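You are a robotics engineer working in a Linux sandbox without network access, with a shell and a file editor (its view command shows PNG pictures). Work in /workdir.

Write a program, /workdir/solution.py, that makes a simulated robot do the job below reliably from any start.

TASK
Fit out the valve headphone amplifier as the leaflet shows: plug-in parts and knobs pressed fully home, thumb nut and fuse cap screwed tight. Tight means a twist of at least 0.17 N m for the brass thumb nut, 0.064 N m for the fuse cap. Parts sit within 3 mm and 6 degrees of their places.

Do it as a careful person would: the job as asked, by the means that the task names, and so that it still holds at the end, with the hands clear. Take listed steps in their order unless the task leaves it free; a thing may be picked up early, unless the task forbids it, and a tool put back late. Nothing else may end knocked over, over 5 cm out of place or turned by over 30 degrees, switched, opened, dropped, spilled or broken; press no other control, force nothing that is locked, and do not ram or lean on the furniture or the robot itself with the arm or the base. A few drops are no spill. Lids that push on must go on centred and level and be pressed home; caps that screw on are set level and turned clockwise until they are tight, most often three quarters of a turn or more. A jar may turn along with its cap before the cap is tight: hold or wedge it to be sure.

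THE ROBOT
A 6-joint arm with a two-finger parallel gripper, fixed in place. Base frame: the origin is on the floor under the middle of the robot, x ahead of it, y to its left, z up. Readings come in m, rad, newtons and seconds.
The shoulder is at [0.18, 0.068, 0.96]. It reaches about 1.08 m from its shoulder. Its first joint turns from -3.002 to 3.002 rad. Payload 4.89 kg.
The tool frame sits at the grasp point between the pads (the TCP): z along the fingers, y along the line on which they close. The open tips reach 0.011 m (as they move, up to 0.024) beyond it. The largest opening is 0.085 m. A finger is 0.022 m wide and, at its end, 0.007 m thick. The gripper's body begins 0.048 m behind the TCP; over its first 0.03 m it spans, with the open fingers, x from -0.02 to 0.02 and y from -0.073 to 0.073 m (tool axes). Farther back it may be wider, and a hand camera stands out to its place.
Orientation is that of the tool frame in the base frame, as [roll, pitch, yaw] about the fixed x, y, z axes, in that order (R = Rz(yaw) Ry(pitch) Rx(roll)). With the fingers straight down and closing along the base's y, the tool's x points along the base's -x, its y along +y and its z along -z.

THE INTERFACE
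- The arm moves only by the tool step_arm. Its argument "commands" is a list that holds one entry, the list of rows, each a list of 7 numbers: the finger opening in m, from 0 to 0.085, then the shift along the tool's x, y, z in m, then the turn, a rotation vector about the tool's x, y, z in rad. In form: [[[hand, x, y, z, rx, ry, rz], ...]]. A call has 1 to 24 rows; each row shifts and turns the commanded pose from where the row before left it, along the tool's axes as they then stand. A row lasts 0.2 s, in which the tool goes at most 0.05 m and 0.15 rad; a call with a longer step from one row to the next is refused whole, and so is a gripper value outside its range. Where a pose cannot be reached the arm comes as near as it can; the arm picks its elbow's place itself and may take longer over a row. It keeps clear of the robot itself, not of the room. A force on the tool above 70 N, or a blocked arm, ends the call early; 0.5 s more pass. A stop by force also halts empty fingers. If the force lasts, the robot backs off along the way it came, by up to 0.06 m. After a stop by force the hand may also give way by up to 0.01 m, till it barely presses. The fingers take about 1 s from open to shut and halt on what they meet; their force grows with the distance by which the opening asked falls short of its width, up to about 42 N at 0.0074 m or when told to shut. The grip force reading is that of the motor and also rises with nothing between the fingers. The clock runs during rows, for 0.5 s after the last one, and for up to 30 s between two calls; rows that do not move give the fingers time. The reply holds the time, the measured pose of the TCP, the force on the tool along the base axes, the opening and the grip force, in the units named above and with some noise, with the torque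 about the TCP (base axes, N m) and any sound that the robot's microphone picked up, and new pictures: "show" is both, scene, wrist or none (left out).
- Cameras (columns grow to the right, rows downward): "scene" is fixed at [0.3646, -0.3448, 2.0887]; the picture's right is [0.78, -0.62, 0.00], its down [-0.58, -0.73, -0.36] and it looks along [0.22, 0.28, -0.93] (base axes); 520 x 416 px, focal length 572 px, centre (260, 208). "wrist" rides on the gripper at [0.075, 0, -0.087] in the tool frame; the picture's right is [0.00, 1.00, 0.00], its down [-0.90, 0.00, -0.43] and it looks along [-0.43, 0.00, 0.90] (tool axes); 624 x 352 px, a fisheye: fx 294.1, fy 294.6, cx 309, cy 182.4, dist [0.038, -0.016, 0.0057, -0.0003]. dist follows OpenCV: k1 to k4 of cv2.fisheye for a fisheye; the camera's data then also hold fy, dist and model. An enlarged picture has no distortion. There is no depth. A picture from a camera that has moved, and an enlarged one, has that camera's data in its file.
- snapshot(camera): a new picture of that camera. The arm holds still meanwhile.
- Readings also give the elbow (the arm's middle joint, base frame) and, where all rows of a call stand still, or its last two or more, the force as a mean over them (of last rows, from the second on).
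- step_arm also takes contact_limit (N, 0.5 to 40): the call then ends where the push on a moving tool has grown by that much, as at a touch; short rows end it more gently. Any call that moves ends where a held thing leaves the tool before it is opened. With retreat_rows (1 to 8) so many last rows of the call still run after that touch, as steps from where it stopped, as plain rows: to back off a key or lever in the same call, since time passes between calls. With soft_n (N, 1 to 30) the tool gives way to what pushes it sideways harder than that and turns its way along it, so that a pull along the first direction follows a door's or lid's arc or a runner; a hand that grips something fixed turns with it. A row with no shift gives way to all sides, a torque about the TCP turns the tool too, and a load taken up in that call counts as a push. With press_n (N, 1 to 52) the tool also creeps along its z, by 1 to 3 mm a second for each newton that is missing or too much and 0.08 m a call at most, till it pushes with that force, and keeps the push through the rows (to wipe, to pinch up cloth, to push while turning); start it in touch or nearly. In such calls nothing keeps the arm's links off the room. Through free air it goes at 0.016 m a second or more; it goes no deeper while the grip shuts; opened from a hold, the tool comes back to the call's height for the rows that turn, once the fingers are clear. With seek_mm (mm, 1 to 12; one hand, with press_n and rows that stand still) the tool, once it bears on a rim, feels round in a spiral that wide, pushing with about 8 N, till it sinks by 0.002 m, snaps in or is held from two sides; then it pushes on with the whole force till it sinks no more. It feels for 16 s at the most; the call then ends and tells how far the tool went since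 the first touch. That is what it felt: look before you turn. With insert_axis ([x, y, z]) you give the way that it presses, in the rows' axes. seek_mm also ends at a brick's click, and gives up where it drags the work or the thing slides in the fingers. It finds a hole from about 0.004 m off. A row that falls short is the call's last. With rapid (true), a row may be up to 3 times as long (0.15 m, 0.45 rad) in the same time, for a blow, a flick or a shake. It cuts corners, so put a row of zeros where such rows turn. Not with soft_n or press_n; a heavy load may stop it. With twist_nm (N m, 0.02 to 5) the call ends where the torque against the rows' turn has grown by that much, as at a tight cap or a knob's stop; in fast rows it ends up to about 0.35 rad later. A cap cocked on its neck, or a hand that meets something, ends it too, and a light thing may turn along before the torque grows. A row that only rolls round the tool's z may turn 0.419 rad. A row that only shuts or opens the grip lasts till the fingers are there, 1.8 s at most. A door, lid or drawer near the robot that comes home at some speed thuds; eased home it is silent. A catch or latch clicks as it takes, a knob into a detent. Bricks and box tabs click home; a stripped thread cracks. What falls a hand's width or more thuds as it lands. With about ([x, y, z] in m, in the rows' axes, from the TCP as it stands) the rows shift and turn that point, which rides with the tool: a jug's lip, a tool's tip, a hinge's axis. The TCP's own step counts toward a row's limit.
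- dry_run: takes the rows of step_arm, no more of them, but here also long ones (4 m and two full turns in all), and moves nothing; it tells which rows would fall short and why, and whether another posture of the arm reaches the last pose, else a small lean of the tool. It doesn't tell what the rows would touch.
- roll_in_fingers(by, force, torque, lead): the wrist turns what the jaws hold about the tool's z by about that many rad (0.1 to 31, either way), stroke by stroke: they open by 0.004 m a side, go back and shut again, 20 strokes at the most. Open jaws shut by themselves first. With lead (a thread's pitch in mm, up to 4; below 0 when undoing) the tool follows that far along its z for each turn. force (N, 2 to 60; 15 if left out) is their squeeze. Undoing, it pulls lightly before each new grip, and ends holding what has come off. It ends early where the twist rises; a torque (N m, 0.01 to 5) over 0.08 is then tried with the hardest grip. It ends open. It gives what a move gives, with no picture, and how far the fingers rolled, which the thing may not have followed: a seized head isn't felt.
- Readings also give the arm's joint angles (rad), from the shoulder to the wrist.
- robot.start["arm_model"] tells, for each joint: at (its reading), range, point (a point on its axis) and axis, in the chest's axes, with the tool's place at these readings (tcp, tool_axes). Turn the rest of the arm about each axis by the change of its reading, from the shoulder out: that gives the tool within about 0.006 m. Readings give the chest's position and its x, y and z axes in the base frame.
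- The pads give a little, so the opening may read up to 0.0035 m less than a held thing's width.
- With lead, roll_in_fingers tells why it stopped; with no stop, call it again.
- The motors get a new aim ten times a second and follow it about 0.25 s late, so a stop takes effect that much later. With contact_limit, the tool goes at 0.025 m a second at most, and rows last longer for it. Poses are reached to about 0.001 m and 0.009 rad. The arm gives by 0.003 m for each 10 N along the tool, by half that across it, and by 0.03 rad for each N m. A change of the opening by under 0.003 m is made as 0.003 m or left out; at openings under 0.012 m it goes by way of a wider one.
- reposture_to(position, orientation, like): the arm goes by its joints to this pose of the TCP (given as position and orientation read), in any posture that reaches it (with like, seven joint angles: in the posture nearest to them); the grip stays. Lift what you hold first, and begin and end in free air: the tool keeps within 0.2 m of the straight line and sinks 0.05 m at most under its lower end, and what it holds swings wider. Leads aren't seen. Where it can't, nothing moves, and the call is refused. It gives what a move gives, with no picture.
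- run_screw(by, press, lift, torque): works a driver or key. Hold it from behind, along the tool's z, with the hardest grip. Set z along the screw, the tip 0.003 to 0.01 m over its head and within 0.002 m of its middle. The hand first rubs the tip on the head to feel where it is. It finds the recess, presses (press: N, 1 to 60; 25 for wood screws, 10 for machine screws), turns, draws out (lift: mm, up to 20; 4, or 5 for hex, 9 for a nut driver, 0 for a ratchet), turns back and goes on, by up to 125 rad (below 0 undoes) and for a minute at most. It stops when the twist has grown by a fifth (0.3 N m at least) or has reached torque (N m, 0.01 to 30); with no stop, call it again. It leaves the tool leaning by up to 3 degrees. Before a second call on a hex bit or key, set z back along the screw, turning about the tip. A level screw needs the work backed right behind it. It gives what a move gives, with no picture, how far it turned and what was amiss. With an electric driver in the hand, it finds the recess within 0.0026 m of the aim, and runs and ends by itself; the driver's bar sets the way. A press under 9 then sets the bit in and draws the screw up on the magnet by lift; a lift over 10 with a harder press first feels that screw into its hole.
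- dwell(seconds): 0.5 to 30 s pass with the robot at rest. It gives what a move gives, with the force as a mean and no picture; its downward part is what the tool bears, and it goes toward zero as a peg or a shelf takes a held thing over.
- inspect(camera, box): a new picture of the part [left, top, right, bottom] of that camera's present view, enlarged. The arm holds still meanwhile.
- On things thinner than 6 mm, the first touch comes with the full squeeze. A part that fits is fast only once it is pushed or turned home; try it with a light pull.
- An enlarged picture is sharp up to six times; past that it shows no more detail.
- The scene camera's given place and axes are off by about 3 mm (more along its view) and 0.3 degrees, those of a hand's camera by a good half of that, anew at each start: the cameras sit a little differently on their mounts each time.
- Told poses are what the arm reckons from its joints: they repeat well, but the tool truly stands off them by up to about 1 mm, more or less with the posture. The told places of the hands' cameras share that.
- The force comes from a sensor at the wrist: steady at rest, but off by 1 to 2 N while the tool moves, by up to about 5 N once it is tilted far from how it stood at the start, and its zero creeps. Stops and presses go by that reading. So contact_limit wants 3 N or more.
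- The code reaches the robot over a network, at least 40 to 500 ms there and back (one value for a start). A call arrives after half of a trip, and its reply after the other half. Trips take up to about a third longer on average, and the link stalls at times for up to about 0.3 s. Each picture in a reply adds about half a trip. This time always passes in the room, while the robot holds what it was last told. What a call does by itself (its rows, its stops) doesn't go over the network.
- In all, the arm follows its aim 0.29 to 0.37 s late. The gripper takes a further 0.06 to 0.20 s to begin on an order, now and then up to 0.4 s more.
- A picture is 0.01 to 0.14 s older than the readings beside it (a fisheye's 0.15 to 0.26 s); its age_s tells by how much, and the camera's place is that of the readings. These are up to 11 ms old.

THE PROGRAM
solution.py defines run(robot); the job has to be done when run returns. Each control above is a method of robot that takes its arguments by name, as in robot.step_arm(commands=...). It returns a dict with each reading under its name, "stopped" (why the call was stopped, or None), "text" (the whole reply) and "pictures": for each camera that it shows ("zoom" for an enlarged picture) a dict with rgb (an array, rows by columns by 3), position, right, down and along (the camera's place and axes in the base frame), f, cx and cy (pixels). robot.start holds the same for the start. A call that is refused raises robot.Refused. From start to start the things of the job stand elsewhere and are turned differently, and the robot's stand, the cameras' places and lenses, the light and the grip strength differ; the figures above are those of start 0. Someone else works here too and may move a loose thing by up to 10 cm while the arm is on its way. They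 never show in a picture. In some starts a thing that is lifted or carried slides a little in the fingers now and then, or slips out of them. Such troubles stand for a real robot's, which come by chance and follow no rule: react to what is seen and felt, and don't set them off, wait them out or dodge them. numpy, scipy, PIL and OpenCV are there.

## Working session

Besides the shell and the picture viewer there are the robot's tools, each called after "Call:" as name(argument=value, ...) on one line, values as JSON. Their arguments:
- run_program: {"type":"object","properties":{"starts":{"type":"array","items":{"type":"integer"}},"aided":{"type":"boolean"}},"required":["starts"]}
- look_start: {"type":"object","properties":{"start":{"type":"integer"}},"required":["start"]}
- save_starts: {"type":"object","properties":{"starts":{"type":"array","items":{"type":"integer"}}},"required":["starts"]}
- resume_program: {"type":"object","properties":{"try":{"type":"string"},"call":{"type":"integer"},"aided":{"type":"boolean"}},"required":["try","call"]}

Start 0 reads:
t: 0.0
position: [0.4089, -0.3447, 1.0621]
orientation: [-3.141, 0.0, -3.142]
wrist_force: [0.0, 0.0, 0.0]
moment: [0.0, 0.0, 0.0]
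grip_width: 0.085
grip_force: 0.1
joint angles: [-1.056, -0.028, 0.0, 1.806, 1.778, 1.571, -1.056]
elbow: [0.0601, 0.014, 1.385]
chest position: [0.0001, 0.0, 0.96]
chest axes: [[1.0, 0.0, 0.0], [0.0, 1.0, 0.0], [0.0, 0.0, 1.0]]
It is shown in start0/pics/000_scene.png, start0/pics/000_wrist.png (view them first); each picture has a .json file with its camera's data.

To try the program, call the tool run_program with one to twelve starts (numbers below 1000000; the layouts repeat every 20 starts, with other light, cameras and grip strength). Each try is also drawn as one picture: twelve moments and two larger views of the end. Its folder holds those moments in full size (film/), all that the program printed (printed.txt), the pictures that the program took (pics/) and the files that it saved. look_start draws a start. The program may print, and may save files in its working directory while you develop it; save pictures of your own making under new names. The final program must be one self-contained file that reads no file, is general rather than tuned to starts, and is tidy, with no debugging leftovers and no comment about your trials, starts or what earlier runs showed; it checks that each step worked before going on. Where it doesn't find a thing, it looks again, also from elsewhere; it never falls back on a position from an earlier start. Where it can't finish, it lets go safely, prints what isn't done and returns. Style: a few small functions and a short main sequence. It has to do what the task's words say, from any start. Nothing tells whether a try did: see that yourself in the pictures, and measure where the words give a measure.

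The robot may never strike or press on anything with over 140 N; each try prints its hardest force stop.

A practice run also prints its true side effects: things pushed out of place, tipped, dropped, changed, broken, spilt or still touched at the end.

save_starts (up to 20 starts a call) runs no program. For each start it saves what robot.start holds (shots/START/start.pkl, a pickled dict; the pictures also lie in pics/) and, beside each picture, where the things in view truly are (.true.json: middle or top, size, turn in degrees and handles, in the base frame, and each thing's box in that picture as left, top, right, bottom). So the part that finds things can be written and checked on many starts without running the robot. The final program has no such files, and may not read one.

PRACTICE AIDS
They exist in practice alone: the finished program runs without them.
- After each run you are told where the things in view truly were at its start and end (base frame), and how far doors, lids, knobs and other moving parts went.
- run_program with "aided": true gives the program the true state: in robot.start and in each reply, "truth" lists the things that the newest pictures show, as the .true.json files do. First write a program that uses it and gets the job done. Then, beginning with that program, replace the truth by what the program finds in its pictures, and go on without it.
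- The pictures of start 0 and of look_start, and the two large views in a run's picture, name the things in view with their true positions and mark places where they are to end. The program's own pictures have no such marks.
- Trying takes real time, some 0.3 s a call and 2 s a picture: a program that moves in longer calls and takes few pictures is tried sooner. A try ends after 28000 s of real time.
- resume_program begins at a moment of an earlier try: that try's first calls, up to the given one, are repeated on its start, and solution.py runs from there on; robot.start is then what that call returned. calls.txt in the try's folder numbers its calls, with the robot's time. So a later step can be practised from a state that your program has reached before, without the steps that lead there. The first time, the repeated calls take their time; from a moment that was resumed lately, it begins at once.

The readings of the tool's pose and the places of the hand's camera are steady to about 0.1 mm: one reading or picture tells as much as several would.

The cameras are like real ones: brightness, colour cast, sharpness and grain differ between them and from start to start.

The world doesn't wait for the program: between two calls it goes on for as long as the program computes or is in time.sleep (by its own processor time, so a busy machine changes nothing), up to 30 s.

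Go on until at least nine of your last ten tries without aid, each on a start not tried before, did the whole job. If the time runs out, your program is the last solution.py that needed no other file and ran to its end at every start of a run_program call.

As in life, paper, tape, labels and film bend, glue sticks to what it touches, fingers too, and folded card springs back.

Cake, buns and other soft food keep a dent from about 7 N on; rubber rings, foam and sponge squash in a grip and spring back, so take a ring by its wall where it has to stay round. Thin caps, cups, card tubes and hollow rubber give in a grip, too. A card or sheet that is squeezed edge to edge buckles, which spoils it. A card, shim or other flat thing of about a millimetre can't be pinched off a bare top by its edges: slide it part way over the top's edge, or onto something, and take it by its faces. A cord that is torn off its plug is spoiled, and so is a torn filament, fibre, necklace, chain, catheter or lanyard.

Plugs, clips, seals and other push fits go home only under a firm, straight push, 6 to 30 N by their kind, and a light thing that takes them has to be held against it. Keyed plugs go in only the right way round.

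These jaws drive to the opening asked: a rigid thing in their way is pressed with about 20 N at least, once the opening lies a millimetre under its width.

```bash
cd /workdir; ls -laR . | head -50; cat start0/pics/*.json; nproc; free -g; python3 --version
```

```text
.:
total 16
drwxr-xr-x  4 agent agent 4096 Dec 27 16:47 .
drwxr-xr-x 22 root  root  4096 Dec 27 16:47 ..
drwxr-xr-x  2 agent agent 4096 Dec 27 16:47 pics
drwxr-xr-x  3 agent agent 4096 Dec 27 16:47 start0

./pics:
total 8
drwxr-xr-x 2 agent agent 4096 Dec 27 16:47 .
drwxr-xr-x 4 agent agent 4096 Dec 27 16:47 ..

./start0:
total 12
drwxr-xr-x 3 agent agent 4096 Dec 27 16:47 .
drwxr-xr-x 4 agent agent 4096 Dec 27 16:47 ..
drwxr-xr-x 2 agent agent 4096 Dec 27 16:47 pics

./start0/pics:
total 700
drwxr-xr-x 2 agent agent   4096 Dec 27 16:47 .
drwxr-xr-x 3 agent agent   4096 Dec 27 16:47 ..
-rw-r--r-- 1 agent agent    198 Jan  1  1970 000_scene.json
-rw-r--r-- 1 agent agent 378284 Jan  1  1970 000_scene.png
-rw-r--r-- 1 agent agent    269 Jan  1  1970 000_wrist.json
-rw-r--r-- 1 agent agent 318289 Jan  1  1970 000_wrist.png
{"position": [0.3646, -0.3448, 2.0887], "right": [0.782, -0.6233, 0.0], "down": [-0.5824, -0.7307, -0.3563], "along": [0.2221, 0.2786, -0.9344], "f": 571.5, "cx": 260.0, "cy": 208.0, "age_s": 0.042}{"position": [0.3347, -0.344, 1.149], "right": [-0.0003, 1.0, -0.0006], "down": [0.903, 0.0006, 0.4296], "along": [0.4296, -0.0003, -0.903], "f": 294.1, "cx": 309.0, "cy": 182.4, "fy": 294.6, "dist": [0.038, -0.016, 0.0057, -0.0003], "model": "fisheye", "age_s": 0.222}2
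               total        used        free      shared  buff/cache   available
Mem:               3           0           3           0           0           3
Swap:              0           0           0
Python 3.13.15
```

View /workdir/start0/pics/000_scene.png

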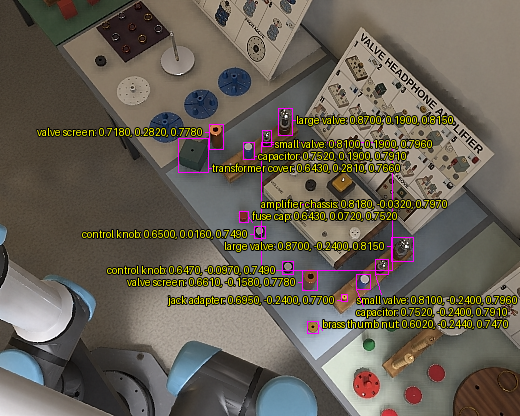

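View /workdir/start0/pics/000_wrist.png

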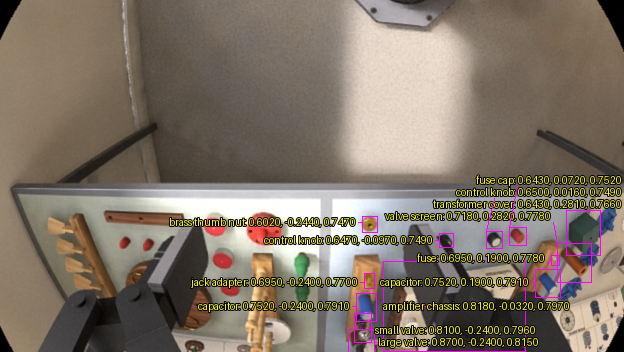

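Call:
save_starts(starts=[0,1,2,3,4,5,6,7,8,9,10,11,12,13,14,15,16,17,18,19])

```text
shots/0: start.pkl, pics/000_scene.true.json, pics/000_wrist.true.json
shots/1: start.pkl, pics/000_scene.true.json, pics/000_wrist.true.json
shots/2: start.pkl, pics/000_scene.true.json, pics/000_wrist.true.json
shots/3: start.pkl, pics/000_scene.true.json, pics/000_wrist.true.json
shots/4: start.pkl, pics/000_scene.true.json, pics/000_wrist.true.json
shots/5: start.pkl, pics/000_scene.true.json, pics/000_wrist.true.json
shots/6: start.pkl, pics/000_scene.true.json, pics/000_wrist.true.json
shots/7: start.pkl, pics/000_scene.true.json, pics/000_wrist.true.json
shots/8: start.pkl, pics/000_scene.true.json, pics/000_wrist.true.json
shots/9: start.pkl, pics/000_scene.true.json, pics/000_wrist.true.json
shots/10: start.pkl, pics/000_scene.true.json, pics/000_wrist.true.json
shots/11: start.pkl, pics/000_scene.true.json, pics/000_wrist.true.json
shots/12: start.pkl, pics/000_scene.true.json, pics/000_wrist.true.json
shots/13: start.pkl, pics/000_scene.true.json, pics/000_wrist.true.json
shots/14: start.pkl, pics/000_scene.true.json, pics/000_wrist.true.json
shots/15: start.pkl, pics/000_scene.true.json, pics/000_wrist.true.json
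shots/16: start.pkl, pics/000_scene.true.json, pics/000_wrist.true.json
shots/17: start.pkl, pics/000_scene.true.json, pics/000_wrist.true.json
shots/18: start.pkl, pics/000_scene.true.json, pics/000_wrist.true.json
shots/19: start.pkl, pics/000_scene.true.json, pics/000_wrist.true.json
```

Call:
look_start(start=1)

```text
t: 0.0
position: [0.4691, 0.2238, 1.0704]
orientation: [3.141, 0.002, 3.14]
wrist_force: [0.0, 0.0, 0.0]
moment: [0.0, 0.0, 0.0]
grip_width: 0.0852
grip_force: 0.0
joint angles: [0.209, -0.093, 0.0, 1.845, 1.754, 1.571, 0.209]
elbow: [0.02, -0.0009, 1.3831]
chest position: [-0.0, -0.0001, 0.9601]
chest axes: [[1.0, 0.0, 0.0], [0.0, 1.0, 0.0], [0.0, 0.0, 1.0]]
pictures: runs/002_start1/pics/000_scene.png, runs/002_start1/pics/000_wrist.png
```

```bash
cd /workdir; ls -R shots/0 runs; cat shots/0/pics/000_scene.true.json; echo; python3 -c "
import pickle
s=pickle.load(open('shots/0/start.pkl','rb'))
for k,v in s.items():
    if k=='pictures':
        for c,p in v.items(): print(c,{a:(b if a!='rgb' else b.shape) for a,b in p.items()})
    else: print(k,v)
"; pip list 2>/dev/null
```

```text
runs:
002_start1

runs/002_start1:
pics

runs/002_start1/pics:
000_scene.json
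000_scene.png
000_wrist.json
000_wrist.png

shots/0:
pics
start.pkl

shots/0/pics:
000_scene.json
000_scene.png
000_scene.true.json
000_wrist.json
000_wrist.png
000_wrist.true.json
{"time_s": 0.0, "things": [{"name": "amplifier chassis", "centre": [0.818, -0.032, 0.797], "size": [0.28, 0.18, 0.114], "yaw": -87.0, "tilt": 0, "foot_top_z": [0.74, 0.854], "box": [261, 142, 392, 270]}, {"name": "valve screen", "centre": [0.718, 0.282, 0.778], "size": [0.031, 0.031, 0.076], "yaw": 59.0, "tilt": 0, "foot_top_z": [0.74, 0.816], "box": [209, 124, 223, 149]}, {"name": "valve screen", "centre": [0.661, -0.158, 0.778], "size": [0.031, 0.031, 0.076], "yaw": 156.0, "tilt": 0, "foot_top_z": [0.74, 0.816], "box": [302, 270, 317, 290]}, {"name": "transformer cover", "centre": [0.643, 0.281, 0.766], "size": [0.056, 0.056, 0.053], "yaw": -150.0, "tilt": 0, "foot_top_z": [0.74, 0.793], "box": [178, 138, 208, 172]}, {"name": "fuse", "centre": [0.695, 0.19, 0.778], "size": [0.006, 0.006, 0.032], "yaw": -90.0, "tilt": 0, "foot_top_z": [0.762, 0.794]}, {"name": "large valve", "centre": [0.87, 0.19, 0.815], "size": [0.033, 0.033, 0.108], "yaw": -90.0, "tilt": 0, "foot_top_z": [0.761, 0.869], "box": [278, 108, 292, 135]}, {"name": "small valve", "centre": [0.81, 0.19, 0.796], "size": [0.023, 0.023, 0.067], "yaw": -90.0, "tilt": 0, "foot_top_z": [0.763, 0.83], "box": [262, 130, 271, 146]}, {"name": "capacitor", "centre": [0.752, 0.19, 0.791], "size": [0.025, 0.025, 0.058], "yaw": -90.0, "tilt": 0, "foot_top_z": [0.762, 0.82], "box": [243, 142, 254, 159]}, {"name": "control knob", "centre": [0.647, -0.097, 0.749], "size": [0.026, 0.026, 0.018], "yaw": -131.0, "tilt": 0, "foot_top_z": [0.74, 0.758], "box": [282, 261, 293, 274]}, {"name": "large valve", "centre": [0.87, -0.24, 0.815], "size": [0.033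, 0.033, 0.108], "yaw": -90.0, "tilt": 0, "foot_top_z": [0.761, 0.869], "box": [391, 237, 413, 261]}, {"name": "small valve", "centre": [0.81, -0.24, 0.796], "size": [0.023, 0.023, 0.067], "yaw": -90.0, "tilt": 0, "foot_top_z": [0.763, 0.83], "box": [375, 259, 388, 274]}, {"name": "capacitor", "centre": [0.752, -0.24, 0.791], "size": [0.025, 0.025, 0.058], "yaw": -90.0, "tilt": 0, "foot_top_z": [0.762, 0.82], "box": [356, 274, 370, 289]}, {"name": "control knob", "centre": [0.65, 0.016, 0.749], "size": [0.026, 0.026, 0.018], "yaw": -97.0, "tilt": 0, "foot_top_z": [0.74, 0.758], "box": [254, 226, 265, 238]}, {"name": "brass thumb nut", "centre": [0.602, -0.244, 0.747], "size": [0.025, 0.025, 0.014], "yaw": -62.0, "tilt": 0, "foot_top_z": [0.74, 0.754], "box": [307, 321, 318, 333]}, {"name": "fuse cap", "centre": [0.643, 0.072, 0.752], "size": [0.022, 0.022, 0.024], "yaw": -7.0, "tilt": 0, "foot_top_z": [0.74, 0.764], "box": [239, 211, 248, 222]}, {"name": "jack adapter", "centre": [0.695, -0.24, 0.77], "size": [0.012, 0.012, 0.052], "yaw": -90.0, "tilt": 0, "foot_top_z": [0.744, 0.796], "box": [341, 294, 347, 301]}]}
stopped None
text t: 0.0
position: [0.4089, -0.3447, 1.0621]
orientation: [-3.141, 0.0, -3.142]
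wrist_force: [0.0, 0.0, 0.0]
moment: [0.0, 0.0, 0.0]
grip_width: 0.085
grip_force: 0.1
joint angles: [-1.056, -0.028, 0.0, 1.806, 1.778, 1.571, -1.056]
elbow: [0.0601, 0.014, 1.385]
chest position: [0.0001, 0.0, 0.96]
chest axes: [[1.0, 0.0, 0.0], [0.0, 1.0, 0.0], [0.0, 0.0, 1.0]]
t 0.0
position [0.4089, -0.3447, 1.0621]
orientation [-3.141, 0.0, -3.142]
wrist_force [0.0, 0.0, 0.0]
moment [0.0, 0.0, 0.0]
grip_width 0.085
grip_force 0.1
joint angles [-1.056, -0.028, 0.0, 1.806, 1.778, 1.571, -1.056]
elbow [0.0601, 0.014, 1.385]
chest position [0.0001, 0.0, 0.96]
chest axes [[1.0, 0.0, 0.0], [0.0, 1.0, 0.0], [0.0, 0.0, 1.0]]
scene {'position': array([ 0.3646, -0.3448,  2.0887]), 'right': array([ 0.782 , -0.6233,  0.    ]), 'down': array([-0.5824, -0.7307, -0.3563]), 'along': array([ 0.2221,  0.2786, -0.9344]), 'f': 571.5, 'cx': 260.0, 'cy': 208.0, 'age_s': 0.042, 'rgb': (416, 520, 3)}
wrist {'position': array([ 0.3347, -0.344 ,  1.149 ]), 'right': array([-3.e-04,  1.e+00, -6.e-04]), 'down': array([9.030e-01, 6.000e-04, 4.296e-01]), 'along': array([ 4.296e-01, -3.000e-04, -9.030e-01]), 'f': 294.1, 'cx': 309.0, 'cy': 182.4, 'fy': 294.6, 'dist': array([ 0.038 , -0.016 ,  0.0057, -0.0003]), 'model': 'fisheye', 'age_s': 0.222, 'rgb': (352, 624, 3)}
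arm_model {'at': [-1.05592, -0.02793, 0.0, 1.80624, 1.77832, 1.5708, -1.05592], 'range': [[-2.96706, 2.96706], [-1.65806, 1.95477], [0.0, 0.0], [0.03491, 2.86234], [-1.15192, 4.76475], [-2.96706, 2.96706], [-3.05433, 3.05433]], 'point': [[0.06, 0.0, 0.0], [0.1801, 0.068, 0.0], [0.1801, 0.068, 0.0], [0.0602, 0.0138, 0.4248], [0.2491, -0.32, 0.3441], [0.3597, -0.2575, 0.3441], [0.4089, -0.3445, 0.2441]], 'axis': [[0.0, 0.0, 1.0], [0.8703, 0.4925, 0.0], [0.0, 0.0, 0.0], [0.8703, 0.4925, 0.0], [-0.8703, -0.4925, 0.0], [-0.4925, 0.8703, -0.0001], [0.0, -0.0001, -1.0]], 'slides': [False, False, False, False, False, False, False], 'tcp': [0.4089, -0.3445, 0.102], 'tool_axes': [[-1.0, 0.0, 0.0], [0.0, 1.0, -0.0001], [0.0, -0.0001, -1.0]]}
```

View /workdir/runs/002_start1/pics/000_scene.png

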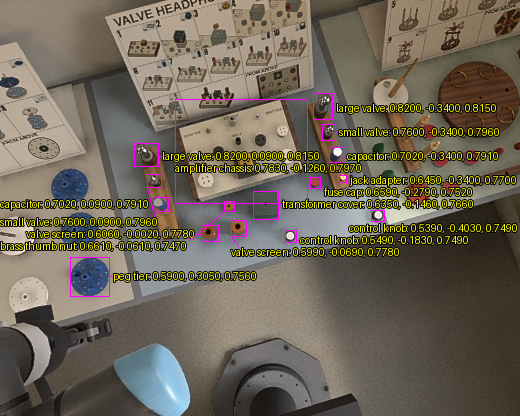

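```bash
cd /workdir; python3 -c "
import json,pickle,numpy as np
from PIL import Image
for s in range(20):
    t={}
    for c in ['scene','wrist']:
        for th in json.load(open(f'shots/{s}/pics/000_{c}.true.json'))['things']:
            t[(th['name'],tuple(th['centre']))]=th
    st=pickle.load(open(f'shots/{s}/start.pkl','rb'))
    print('--',s,st['position'],st['orientation'],st['chest position'],st['pictures']['scene']['position'],st['pictures']['scene']['f'],st['pictures']['wrist']['f'], st['arm_model']['point'][1])
    for k in sorted(t): print('    ',k[0],k[1],t[k]['yaw'],t[k]['size'],t[k]['foot_top_z'])
" > /tmp/all.txt; head -80 /tmp/all.txt; grep -e '^--' -e chassis /tmp/all.txt
python3 -c "
from PIL import Image
for k in range(2):
  M=Image.new('RGB',(520*4,416*3))
  for i in range(10):
    M.paste(Image.open(f'/workdir/shots/{i+10*k}/pics/000_scene.png'),((i%4)*520,(i//4)*416))
  M.save(f'/tmp/m{k}.png')
"
```

```text
-- 0 [0.4089, -0.3447, 1.0621] [-3.141, 0.0, -3.142] [0.0001, 0.0, 0.96] [ 0.3646 -0.3448  2.0887] 571.5 294.1 [0.1801, 0.068, 0.0]
     amplifier chassis (0.818, -0.032, 0.797) -87.0 [0.28, 0.18, 0.114] [0.74, 0.854]
     brass thumb nut (0.602, -0.244, 0.747) -62.0 [0.025, 0.025, 0.014] [0.74, 0.754]
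     capacitor (0.752, -0.24, 0.791) -90.0 [0.025, 0.025, 0.058] [0.762, 0.82]
     capacitor (0.752, 0.19, 0.791) -90.0 [0.025, 0.025, 0.058] [0.762, 0.82]
     control knob (0.647, -0.097, 0.749) -131.0 [0.026, 0.026, 0.018] [0.74, 0.758]
     control knob (0.65, 0.016, 0.749) -97.0 [0.026, 0.026, 0.018] [0.74, 0.758]
     fuse (0.695, 0.19, 0.778) -90.0 [0.006, 0.006, 0.032] [0.762, 0.794]
     fuse cap (0.643, 0.072, 0.752) -7.0 [0.022, 0.022, 0.024] [0.74, 0.764]
     jack adapter (0.695, -0.24, 0.77) -90.0 [0.012, 0.012, 0.052] [0.744, 0.796]
     large valve (0.87, -0.24, 0.815) -90.0 [0.033, 0.033, 0.108] [0.761, 0.869]
     large valve (0.87, 0.19, 0.815) -90.0 [0.033, 0.033, 0.108] [0.761, 0.869]
     small valve (0.81, -0.24, 0.796) -90.0 [0.023, 0.023, 0.067] [0.763, 0.83]
     small valve (0.81, 0.19, 0.796) -90.0 [0.023, 0.023, 0.067] [0.763, 0.83]
     transformer cover (0.643, 0.281, 0.766) -150.0 [0.056, 0.056, 0.053] [0.74, 0.793]
     valve screen (0.661, -0.158, 0.778) 156.0 [0.031, 0.031, 0.076] [0.74, 0.816]
     valve screen (0.718, 0.282, 0.778) 59.0 [0.031, 0.031, 0.076] [0.74, 0.816]
-- 1 [0.4691, 0.2238, 1.0704] [3.141, 0.002, 3.14] [-0.0, -0.0001, 0.9601] [ 0.4775 -0.0898  1.7631] 418.9 294.1 [0.0313, 0.135, 0.0]
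     amplifier chassis (0.783, -0.126, 0.797) 91.0 [0.28, 0.18, 0.114] [0.74, 0.854]
     brass thumb nut (0.661, -0.061, 0.747) 113.0 [0.025, 0.025, 0.014] [0.74, 0.754]
     capacitor (0.702, -0.34, 0.791) -90.0 [0.025, 0.025, 0.058] [0.762, 0.82]
     capacitor (0.702, 0.09, 0.791) -90.0 [0.025, 0.025, 0.058] [0.762, 0.82]
     control knob (0.539, -0.403, 0.749) 108.0 [0.026, 0.026, 0.018] [0.74, 0.758]
     control knob (0.549, -0.183, 0.749) -32.0 [0.026, 0.026, 0.018] [0.74, 0.758]
     fuse cap (0.659, -0.279, 0.752) -70.0 [0.022, 0.022, 0.024] [0.74, 0.764]
     jack adapter (0.645, -0.34, 0.77) -90.0 [0.012, 0.012, 0.052] [0.744, 0.796]
     large valve (0.82, -0.34, 0.815) -90.0 [0.033, 0.033, 0.108] [0.761, 0.869]
     large valve (0.82, 0.09, 0.815) -90.0 [0.033, 0.033, 0.108] [0.761, 0.869]
     peg tier (0.59, 0.305, 0.756) -90.0 [0.091, 0.091, 0.031] [0.74, 0.771]
     small valve (0.76, -0.34, 0.796) -90.0 [0.023, 0.023, 0.067] [0.763, 0.83]
     small valve (0.76, 0.09, 0.796) -90.0 [0.023, 0.023, 0.067] [0.763, 0.83]
     transformer cover (0.635, -0.146, 0.766) 77.0 [0.056, 0.056, 0.053] [0.74, 0.793]
     valve screen (0.599, -0.069, 0.778) -122.0 [0.031, 0.031, 0.076] [0.74, 0.816]
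     valve screen (0.606, -0.002, 0.778) -58.0 [0.031, 0.031, 0.076] [0.74, 0.816]
-- 2 [0.4915, -0.2382, 1.0254] [-3.142, 0.0, -3.141] [0.0, 0.0001, 0.96] [ 0.4695 -0.2005  1.7423] 426.7 294.1 [0.157, 0.0981, 0.0]
     amplifier chassis (0.813, -0.128, 0.797) -96.0 [0.28, 0.18, 0.114] [0.74, 0.854]
     brass thumb nut (0.615, 0.008, 0.747) -55.0 [0.025, 0.025, 0.014] [0.74, 0.754]
     capacitor (0.752, -0.34, 0.791) -90.0 [0.025, 0.025, 0.058] [0.762, 0.82]
     capacitor (0.752, 0.09, 0.791) -90.0 [0.025, 0.025, 0.058] [0.762, 0.82]
     control knob (0.619, -0.191, 0.749) 40.0 [0.026, 0.026, 0.018] [0.74, 0.758]
     control knob (0.697, -0.398, 0.749) 158.0 [0.026, 0.026, 0.018] [0.74, 0.758]
     fuse (0.695, 0.09, 0.778) -90.0 [0.006, 0.006, 0.032] [0.762, 0.794]
     fuse cap (0.677, -0.183, 0.752) 113.0 [0.022, 0.022, 0.024] [0.74, 0.764]
     jack adapter (0.695, -0.34, 0.77) -90.0 [0.012, 0.012, 0.052] [0.744, 0.796]
     large valve (0.87, -0.34, 0.815) -90.0 [0.033, 0.033, 0.108] [0.761, 0.869]
     large valve (0.87, 0.09, 0.815) -90.0 [0.033, 0.033, 0.108] [0.761, 0.869]
     small valve (0.81, -0.34, 0.796) -90.0 [0.023, 0.023, 0.067] [0.763, 0.83]
     small valve (0.81, 0.09, 0.796) -90.0 [0.023, 0.023, 0.067] [0.763, 0.83]
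     transformer cover (0.844, 0.188, 0.766) 19.0 [0.056, 0.056, 0.053] [0.74, 0.793]
     valve screen (0.656, -0.105, 0.778) -31.0 [0.031, 0.031, 0.076] [0.74, 0.816]
     valve screen (0.657, 0.113, 0.778) -142.0 [0.031, 0.031, 0.076] [0.74, 0.816]
-- 3 [-0.0259, -0.547, 1.0836] [-3.142, 0.0, -3.142] [0.0, -0.0001, 0.96] [ 0.0073 -0.3808  2.1036] 571.5 294.1 [0.1871, -0.0538, 0.0]
     amplifier chassis (0.491, -0.603, 0.797) -133.0 [0.28, 0.18, 0.114] [0.74, 0.854]
     brass thumb nut (0.404, -0.435, 0.747) -7.0 [0.025, 0.025, 0.014] [0.74, 0.754]
     capacitor (0.291, -0.701, 0.791) -135.0 [0.025, 0.025, 0.058] [0.762, 0.82]
     capacitor (0.595, -0.397, 0.791) -135.0 [0.025, 0.025, 0.058] [0.762, 0.82]
     control knob (0.327, -0.534, 0.749) 132.0 [0.026, 0.026, 0.018] [0.74, 0.758]
     control knob (0.711, -0.388, 0.749) 180.0 [0.026, 0.026, 0.018] [0.74, 0.758]
     fuse cap (0.171, -0.605, 0.752) -74.0 [0.022, 0.022, 0.024] [0.74, 0.764]
     jack adapter (0.251, -0.661, 0.77) -135.0 [0.012, 0.012, 0.052] [0.744, 0.796]
     large valve (0.375, -0.785, 0.815) -135.0 [0.033, 0.033, 0.108] [0.761, 0.869]
     large valve (0.679, -0.481, 0.815) -135.0 [0.033, 0.033, 0.108] [0.761, 0.869]
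     pillar (0.117, -0.788, 0.83) -135.0 [0.019, 0.019, 0.168] [0.746, 0.914]
     small valve (0.332, -0.742, 0.796) -135.0 [0.023, 0.023, 0.067] [0.763, 0.83]
     small valve (0.636, -0.438, 0.796) -135.0 [0.023, 0.023, 0.067] [0.763, 0.83]
     transformer cover (0.545, -0.25, 0.766) 128.0 [0.056, 0.056, 0.053] [0.74, 0.793]
     valve screen (0.35, -0.395, 0.778) -108.0 [0.031, 0.031, 0.076] [0.74, 0.816]
     valve screen (0.476, -0.42, 0.778) -117.0 [0.031, 0.031, 0.076] [0.74, 0.816]
-- 4 [0.4277, 0.2956, 1.0788] [3.141, 0.0, 3.14] [-0.0001, 0.0, 0.9599] [0.4493 0.0959 1.768 ] 571.5 294.1 [0.0076, 0.1277, 0.0]
     amplifier chassis (0.766, -0.008, 0.797) -88.0 [0.28, 0.18, 0.114] [0.74, 0.854]
     brass thumb nut (0.553, -0.127, 0.747) 38.0 [0.025, 0.025, 0.014] [0.74, 0.754]
     capacitor (0.702, -0.19, 0.791) -90.0 [0.025, 0.025, 0.058] [0.762, 0.82]
     capacitor (0.702, 0.24, 0.791) -90.0 [0.025, 0.025, 0.058] [0.762, 0.82]
     control knob (0.584, -0.069, 0.749) -128.0 [0.026, 0.026, 0.018] [0.74, 0.758]
     control knob (0.631, 0.181, 0.749) 148.0 [0.026, 0.026, 0.018] [0.74, 0.758]
     fuse cap (0.801, -0.285, 0.752) 160.0 [0.022, 0.022, 0.024] [0.74, 0.764]
     jack adapter (0.645, -0.19, 0.77) -90.0 [0.012, 0.012, 0.052] [0.744, 0.796]
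     large valve (0.82, -0.19, 0.815) -90.0 [0.033, 0.033, 0.108] [0.761, 0.869]
     large valve (0.82, 0.24, 0.815) -90.0 [0.033, 0.033, 0.108] [0.761, 0.869]
     peg tier (0.59, 0.455, 0.756) -90.0 [0.091, 0.091, 0.031] [0.74, 0.771]
-- 0 [0.4089, -0.3447, 1.0621] [-3.141, 0.0, -3.142] [0.0001, 0.0, 0.96] [ 0.3646 -0.3448  2.0887] 571.5 294.1 [0.1801, 0.068, 0.0]
     amplifier chassis (0.818, -0.032, 0.797) -87.0 [0.28, 0.18, 0.114] [0.74, 0.854]
-- 1 [0.4691, 0.2238, 1.0704] [3.141, 0.002, 3.14] [-0.0, -0.0001, 0.9601] [ 0.4775 -0.0898  1.7631] 418.9 294.1 [0.0313, 0.135, 0.0]
     amplifier chassis (0.783, -0.126, 0.797) 91.0 [0.28, 0.18, 0.114] [0.74, 0.854]
-- 2 [0.4915, -0.2382, 1.0254] [-3.142, 0.0, -3.141] [0.0, 0.0001, 0.96] [ 0.4695 -0.2005  1.7423] 426.7 294.1 [0.157, 0.0981, 0.0]
     amplifier chassis (0.813, -0.128, 0.797) -96.0 [0.28, 0.18, 0.114] [0.74, 0.854]
-- 3 [-0.0259, -0.547, 1.0836] [-3.142, 0.0, -3.142] [0.0, -0.0001, 0.96] [ 0.0073 -0.3808  2.1036] 571.5 294.1 [0.1871, -0.0538, 0.0]
     amplifier chassis (0.491, -0.603, 0.797) -133.0 [0.28, 0.18, 0.114] [0.74, 0.854]
-- 4 [0.4277, 0.2956, 1.0788] [3.141, 0.0, 3.14] [-0.0001, 0.0, 0.9599] [0.4493 0.0959 1.768 ] 571.5 294.1 [0.0076, 0.1277, 0.0]
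     amplifier chassis (0.766, -0.008, 0.797) -88.0 [0.28, 0.18, 0.114] [0.74, 0.854]
-- 5 [0.5735, 0.2573, 1.0865] [3.141, 0.0, -3.141] [-0.0001, -0.0001, 0.96] [ 0.4472 -0.2058  1.7244] 478.6 294.1 [0.0286, 0.1344, 0.0]
     amplifier chassis (0.754, 0.021, 0.797) 4.0 [0.28, 0.18, 0.114] [0.74, 0.854]
-- 6 [0.4565, -0.017, 1.0184] [3.141, -0.003, 3.142] [0.0002, -0.0001, 0.9601] [ 0.2907 -0.4299  2.1075] 571.5 294.1 [0.1121, 0.1278, 0.0]
     amplifier chassis (0.764, -0.103, 0.797) -90.0 [0.28, 0.18, 0.114] [0.74, 0.854]
-- 7 [0.0359, -0.5969, 1.0052] [3.14, -0.002, 3.142] [-0.0002, 0.0, 0.9601] [ 0.2964 -0.4221  1.7319] 493.1 294.1 [0.1931, -0.0363, 0.0]
     amplifier chassis (0.473, -0.697, 0.797) 40.0 [0.28, 0.18, 0.114] [0.74, 0.854]
-- 8 [0.2065, -0.4979, 1.0741] [-3.142, 0.0, 3.142] [-0.0002, 0.0, 0.9601] [ 0.3593 -0.123   1.7671] 497.6 294.1 [0.198, 0.0034, 0.0]
     amplifier chassis (0.489, -0.499, 0.797) -143.0 [0.28, 0.18, 0.114] [0.74, 0.854]
-- 9 [0.3635, 0.2529, 1.0772] [3.141, 0.0, -3.141] [-0.0001, -0.0001, 0.9599] [0.2117 0.2088 1.7506] 426.3 294.1 [0.0129, 0.1297, 0.0]
     amplifier chassis (0.523, 0.426, 0.797) -42.0 [0.28, 0.18, 0.114] [0.74, 0.854]
-- 10 [0.5568, -0.234, 1.0361] [-3.14, 0.0, 3.142] [0.0001, -0.0001, 0.9601] [ 0.1194 -0.4393  1.8204] 483.0 294.1 [0.1475, 0.1067, 0.0]
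     amplifier chassis (0.4, -0.614, 0.797) -140.0 [0.28, 0.18, 0.114] [0.74, 0.854]
-- 11 [0.2991, -0.3392, 1.0754] [-3.141, 0.0, -3.141] [0.0002, -0.0, 0.9601] [ 0.1645 -0.4716  1.728 ] 397.2 294.1 [0.1924, 0.0388, 0.0]
     amplifier chassis (0.516, -0.565, 0.797) -127.0 [0.28, 0.18, 0.114] [0.74, 0.854]
-- 12 [0.5583, -0.1112, 1.0522] [-3.141, 0.0, -3.141] [0.0001, 0.0, 0.9599] [ 0.1195 -0.3486  1.7733] 489.3 294.1 [0.1244, 0.1221, 0.0]
     amplifier chassis (0.479, -0.676, 0.797) 48.0 [0.28, 0.18, 0.114] [0.74, 0.854]
-- 13 [0.5542, 0.0056, 1.0317] [3.142, 0.0, -3.141] [-0.0001, 0.0, 0.9599] [0.3903 0.2725 1.8236] 503.0 294.1 [0.0959, 0.1333, 0.0]
     amplifier chassis (0.585, 0.508, 0.797) -41.0 [0.28, 0.18, 0.114] [0.74, 0.854]
-- 14 [0.2881, -0.3224, 1.0103] [3.141, 0.0, 3.142] [0.0, 0.0001, 0.9599] [ 0.2219 -0.3406  1.8205] 529.8 294.1 [0.193, 0.0367, 0.0]
     amplifier chassis (0.427, -0.548, 0.797) -138.0 [0.28, 0.18, 0.114] [0.74, 0.854]
-- 15 [0.5783, -0.1543, 1.0605] [3.142, 0.0, 3.141] [0.0, 0.0002, 0.9601] [0.2444 0.4601 2.056 ] 523.5 294.1 [0.1309, 0.1184, 0.0]
     amplifier chassis (0.712, 0.135, 0.797) -88.0 [0.28, 0.18, 0.114] [0.74, 0.854]
-- 16 [0.4782, 0.3217, 1.0422] [3.141, -0.002, -3.14] [0.0001, -0.0002, 0.96] [0.1573 0.4514 1.8039] 476.7 294.1 [0.0065, 0.1272, 0.0]
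     amplifier chassis (0.366, 0.672, 0.797) -49.0 [0.28, 0.18, 0.114] [0.74, 0.854]
-- 17 [0.4218, -0.1488, 1.1064] [-3.142, 0.0, 3.141] [0.0, 0.0002, 0.9599] [ 0.2731 -0.2194  1.749 ] 451.2 294.1 [0.1531, 0.1019, 0.0]
     amplifier chassis (0.479, -0.528, 0.797) -140.0 [0.28, 0.18, 0.114] [0.74, 0.854]
-- 18 [0.0161, -0.5033, 1.0059] [-3.142, 0.0, -3.142] [-0.0002, -0.0002, 0.96] [ 0.3574 -0.259   1.7768] 357.4 294.1 [0.1894, -0.048, 0.0]
     amplifier chassis (0.542, -0.63, 0.797) -137.0 [0.28, 0.18, 0.114] [0.74, 0.854]
-- 19 [0.3895, -0.2202, 1.0146] [-3.142, 0.0, 3.14] [-0.0, -0.0, 0.96] [ 0.4406 -0.1047  1.8044] 418.1 294.1 [0.1709, 0.0821, 0.0]
     amplifier chassis (0.773, -0.058, 0.797) -85.0 [0.28, 0.18, 0.114] [0.74, 0.854]
```

View /tmp/m0.png

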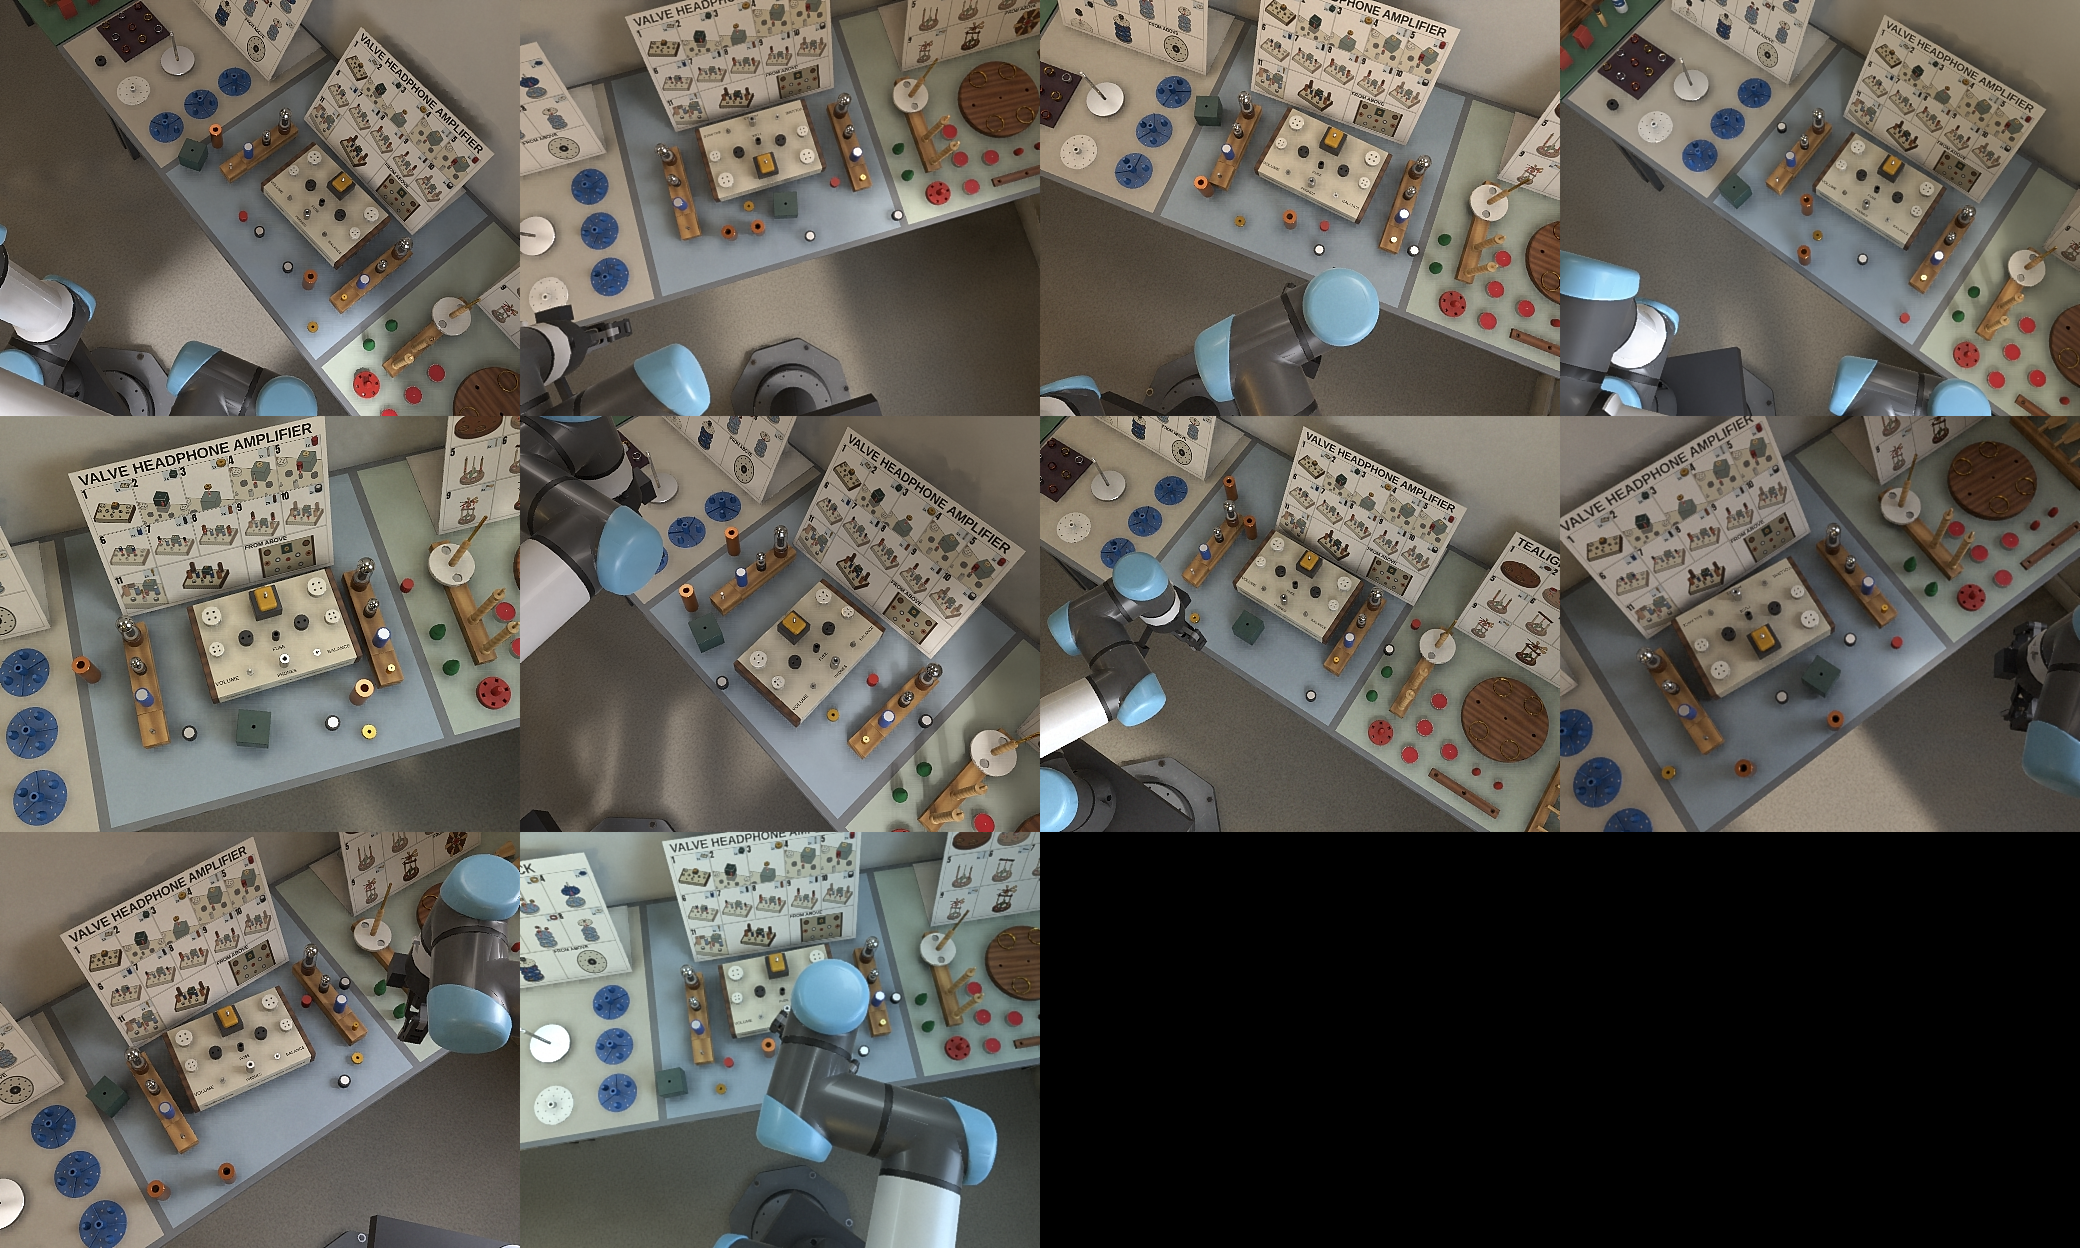

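View /tmp/m1.png

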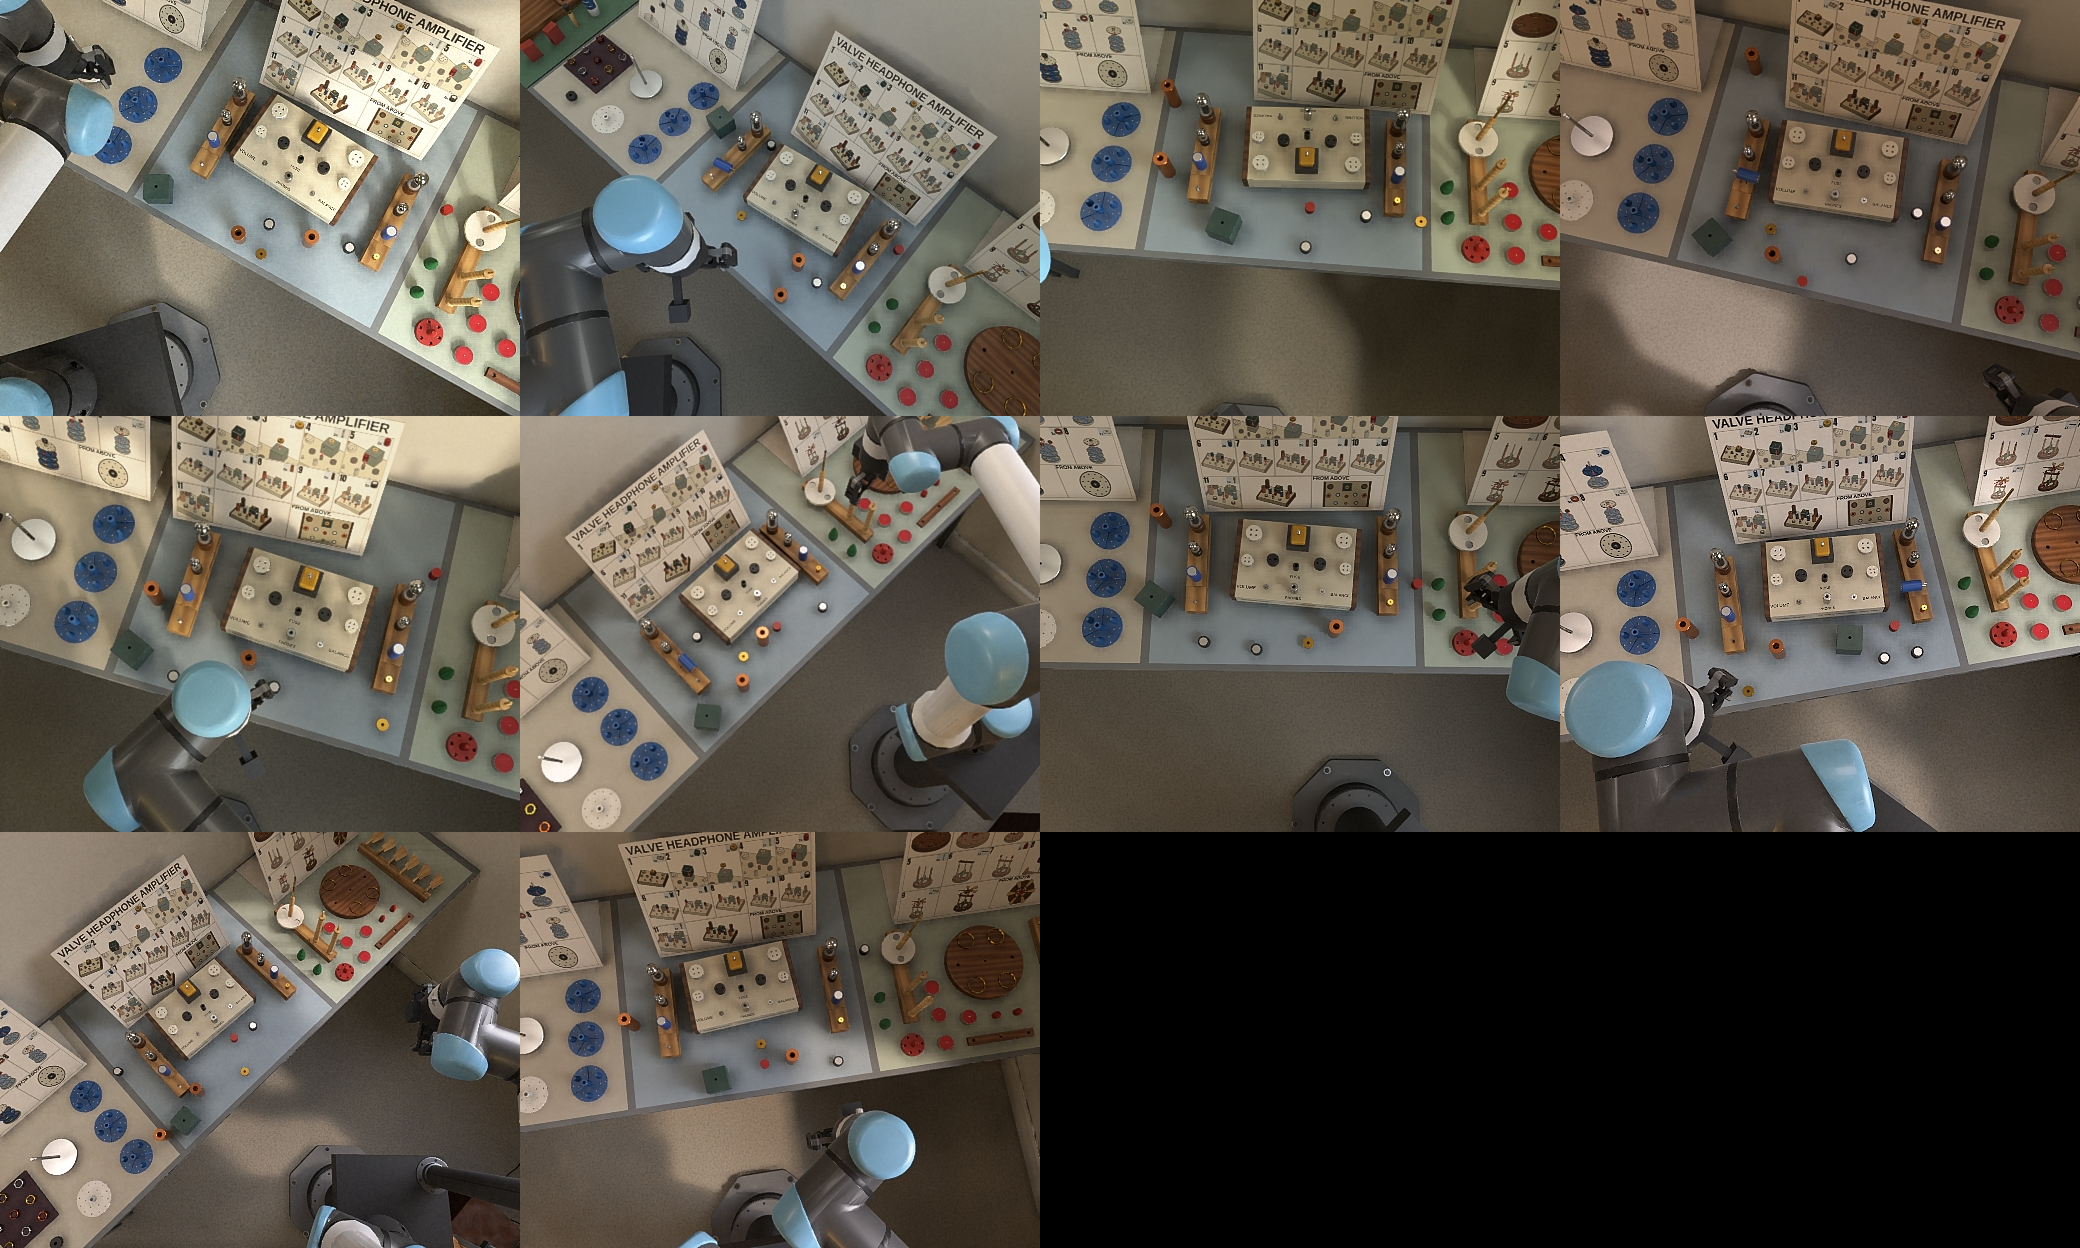

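```bash
cd /workdir; cat > solution.py <<'EOF'
import numpy as np
def run(robot):
    for box in ([60,0,340,200],[70,55,170,135],[150,35,250,115],[230,20,330,100],[80,100,180,180],[160,80,260,160],[240,60,340,140],[100,140,200,220],[170,120,270,200],[235,105,335,185],[180,140,370,300],[225,170,325,250],[100,190,220,340],[330,130,430,280],[220,260,400,340]):
        r=robot.inspect(camera="scene",box=box)
        z=r["pictures"]["zoom"]
        print(box,{k:(v if k!='rgb' else v.shape) for k,v in z.items()})
    print(r["text"])
EOF
```

```text
(no output)
```

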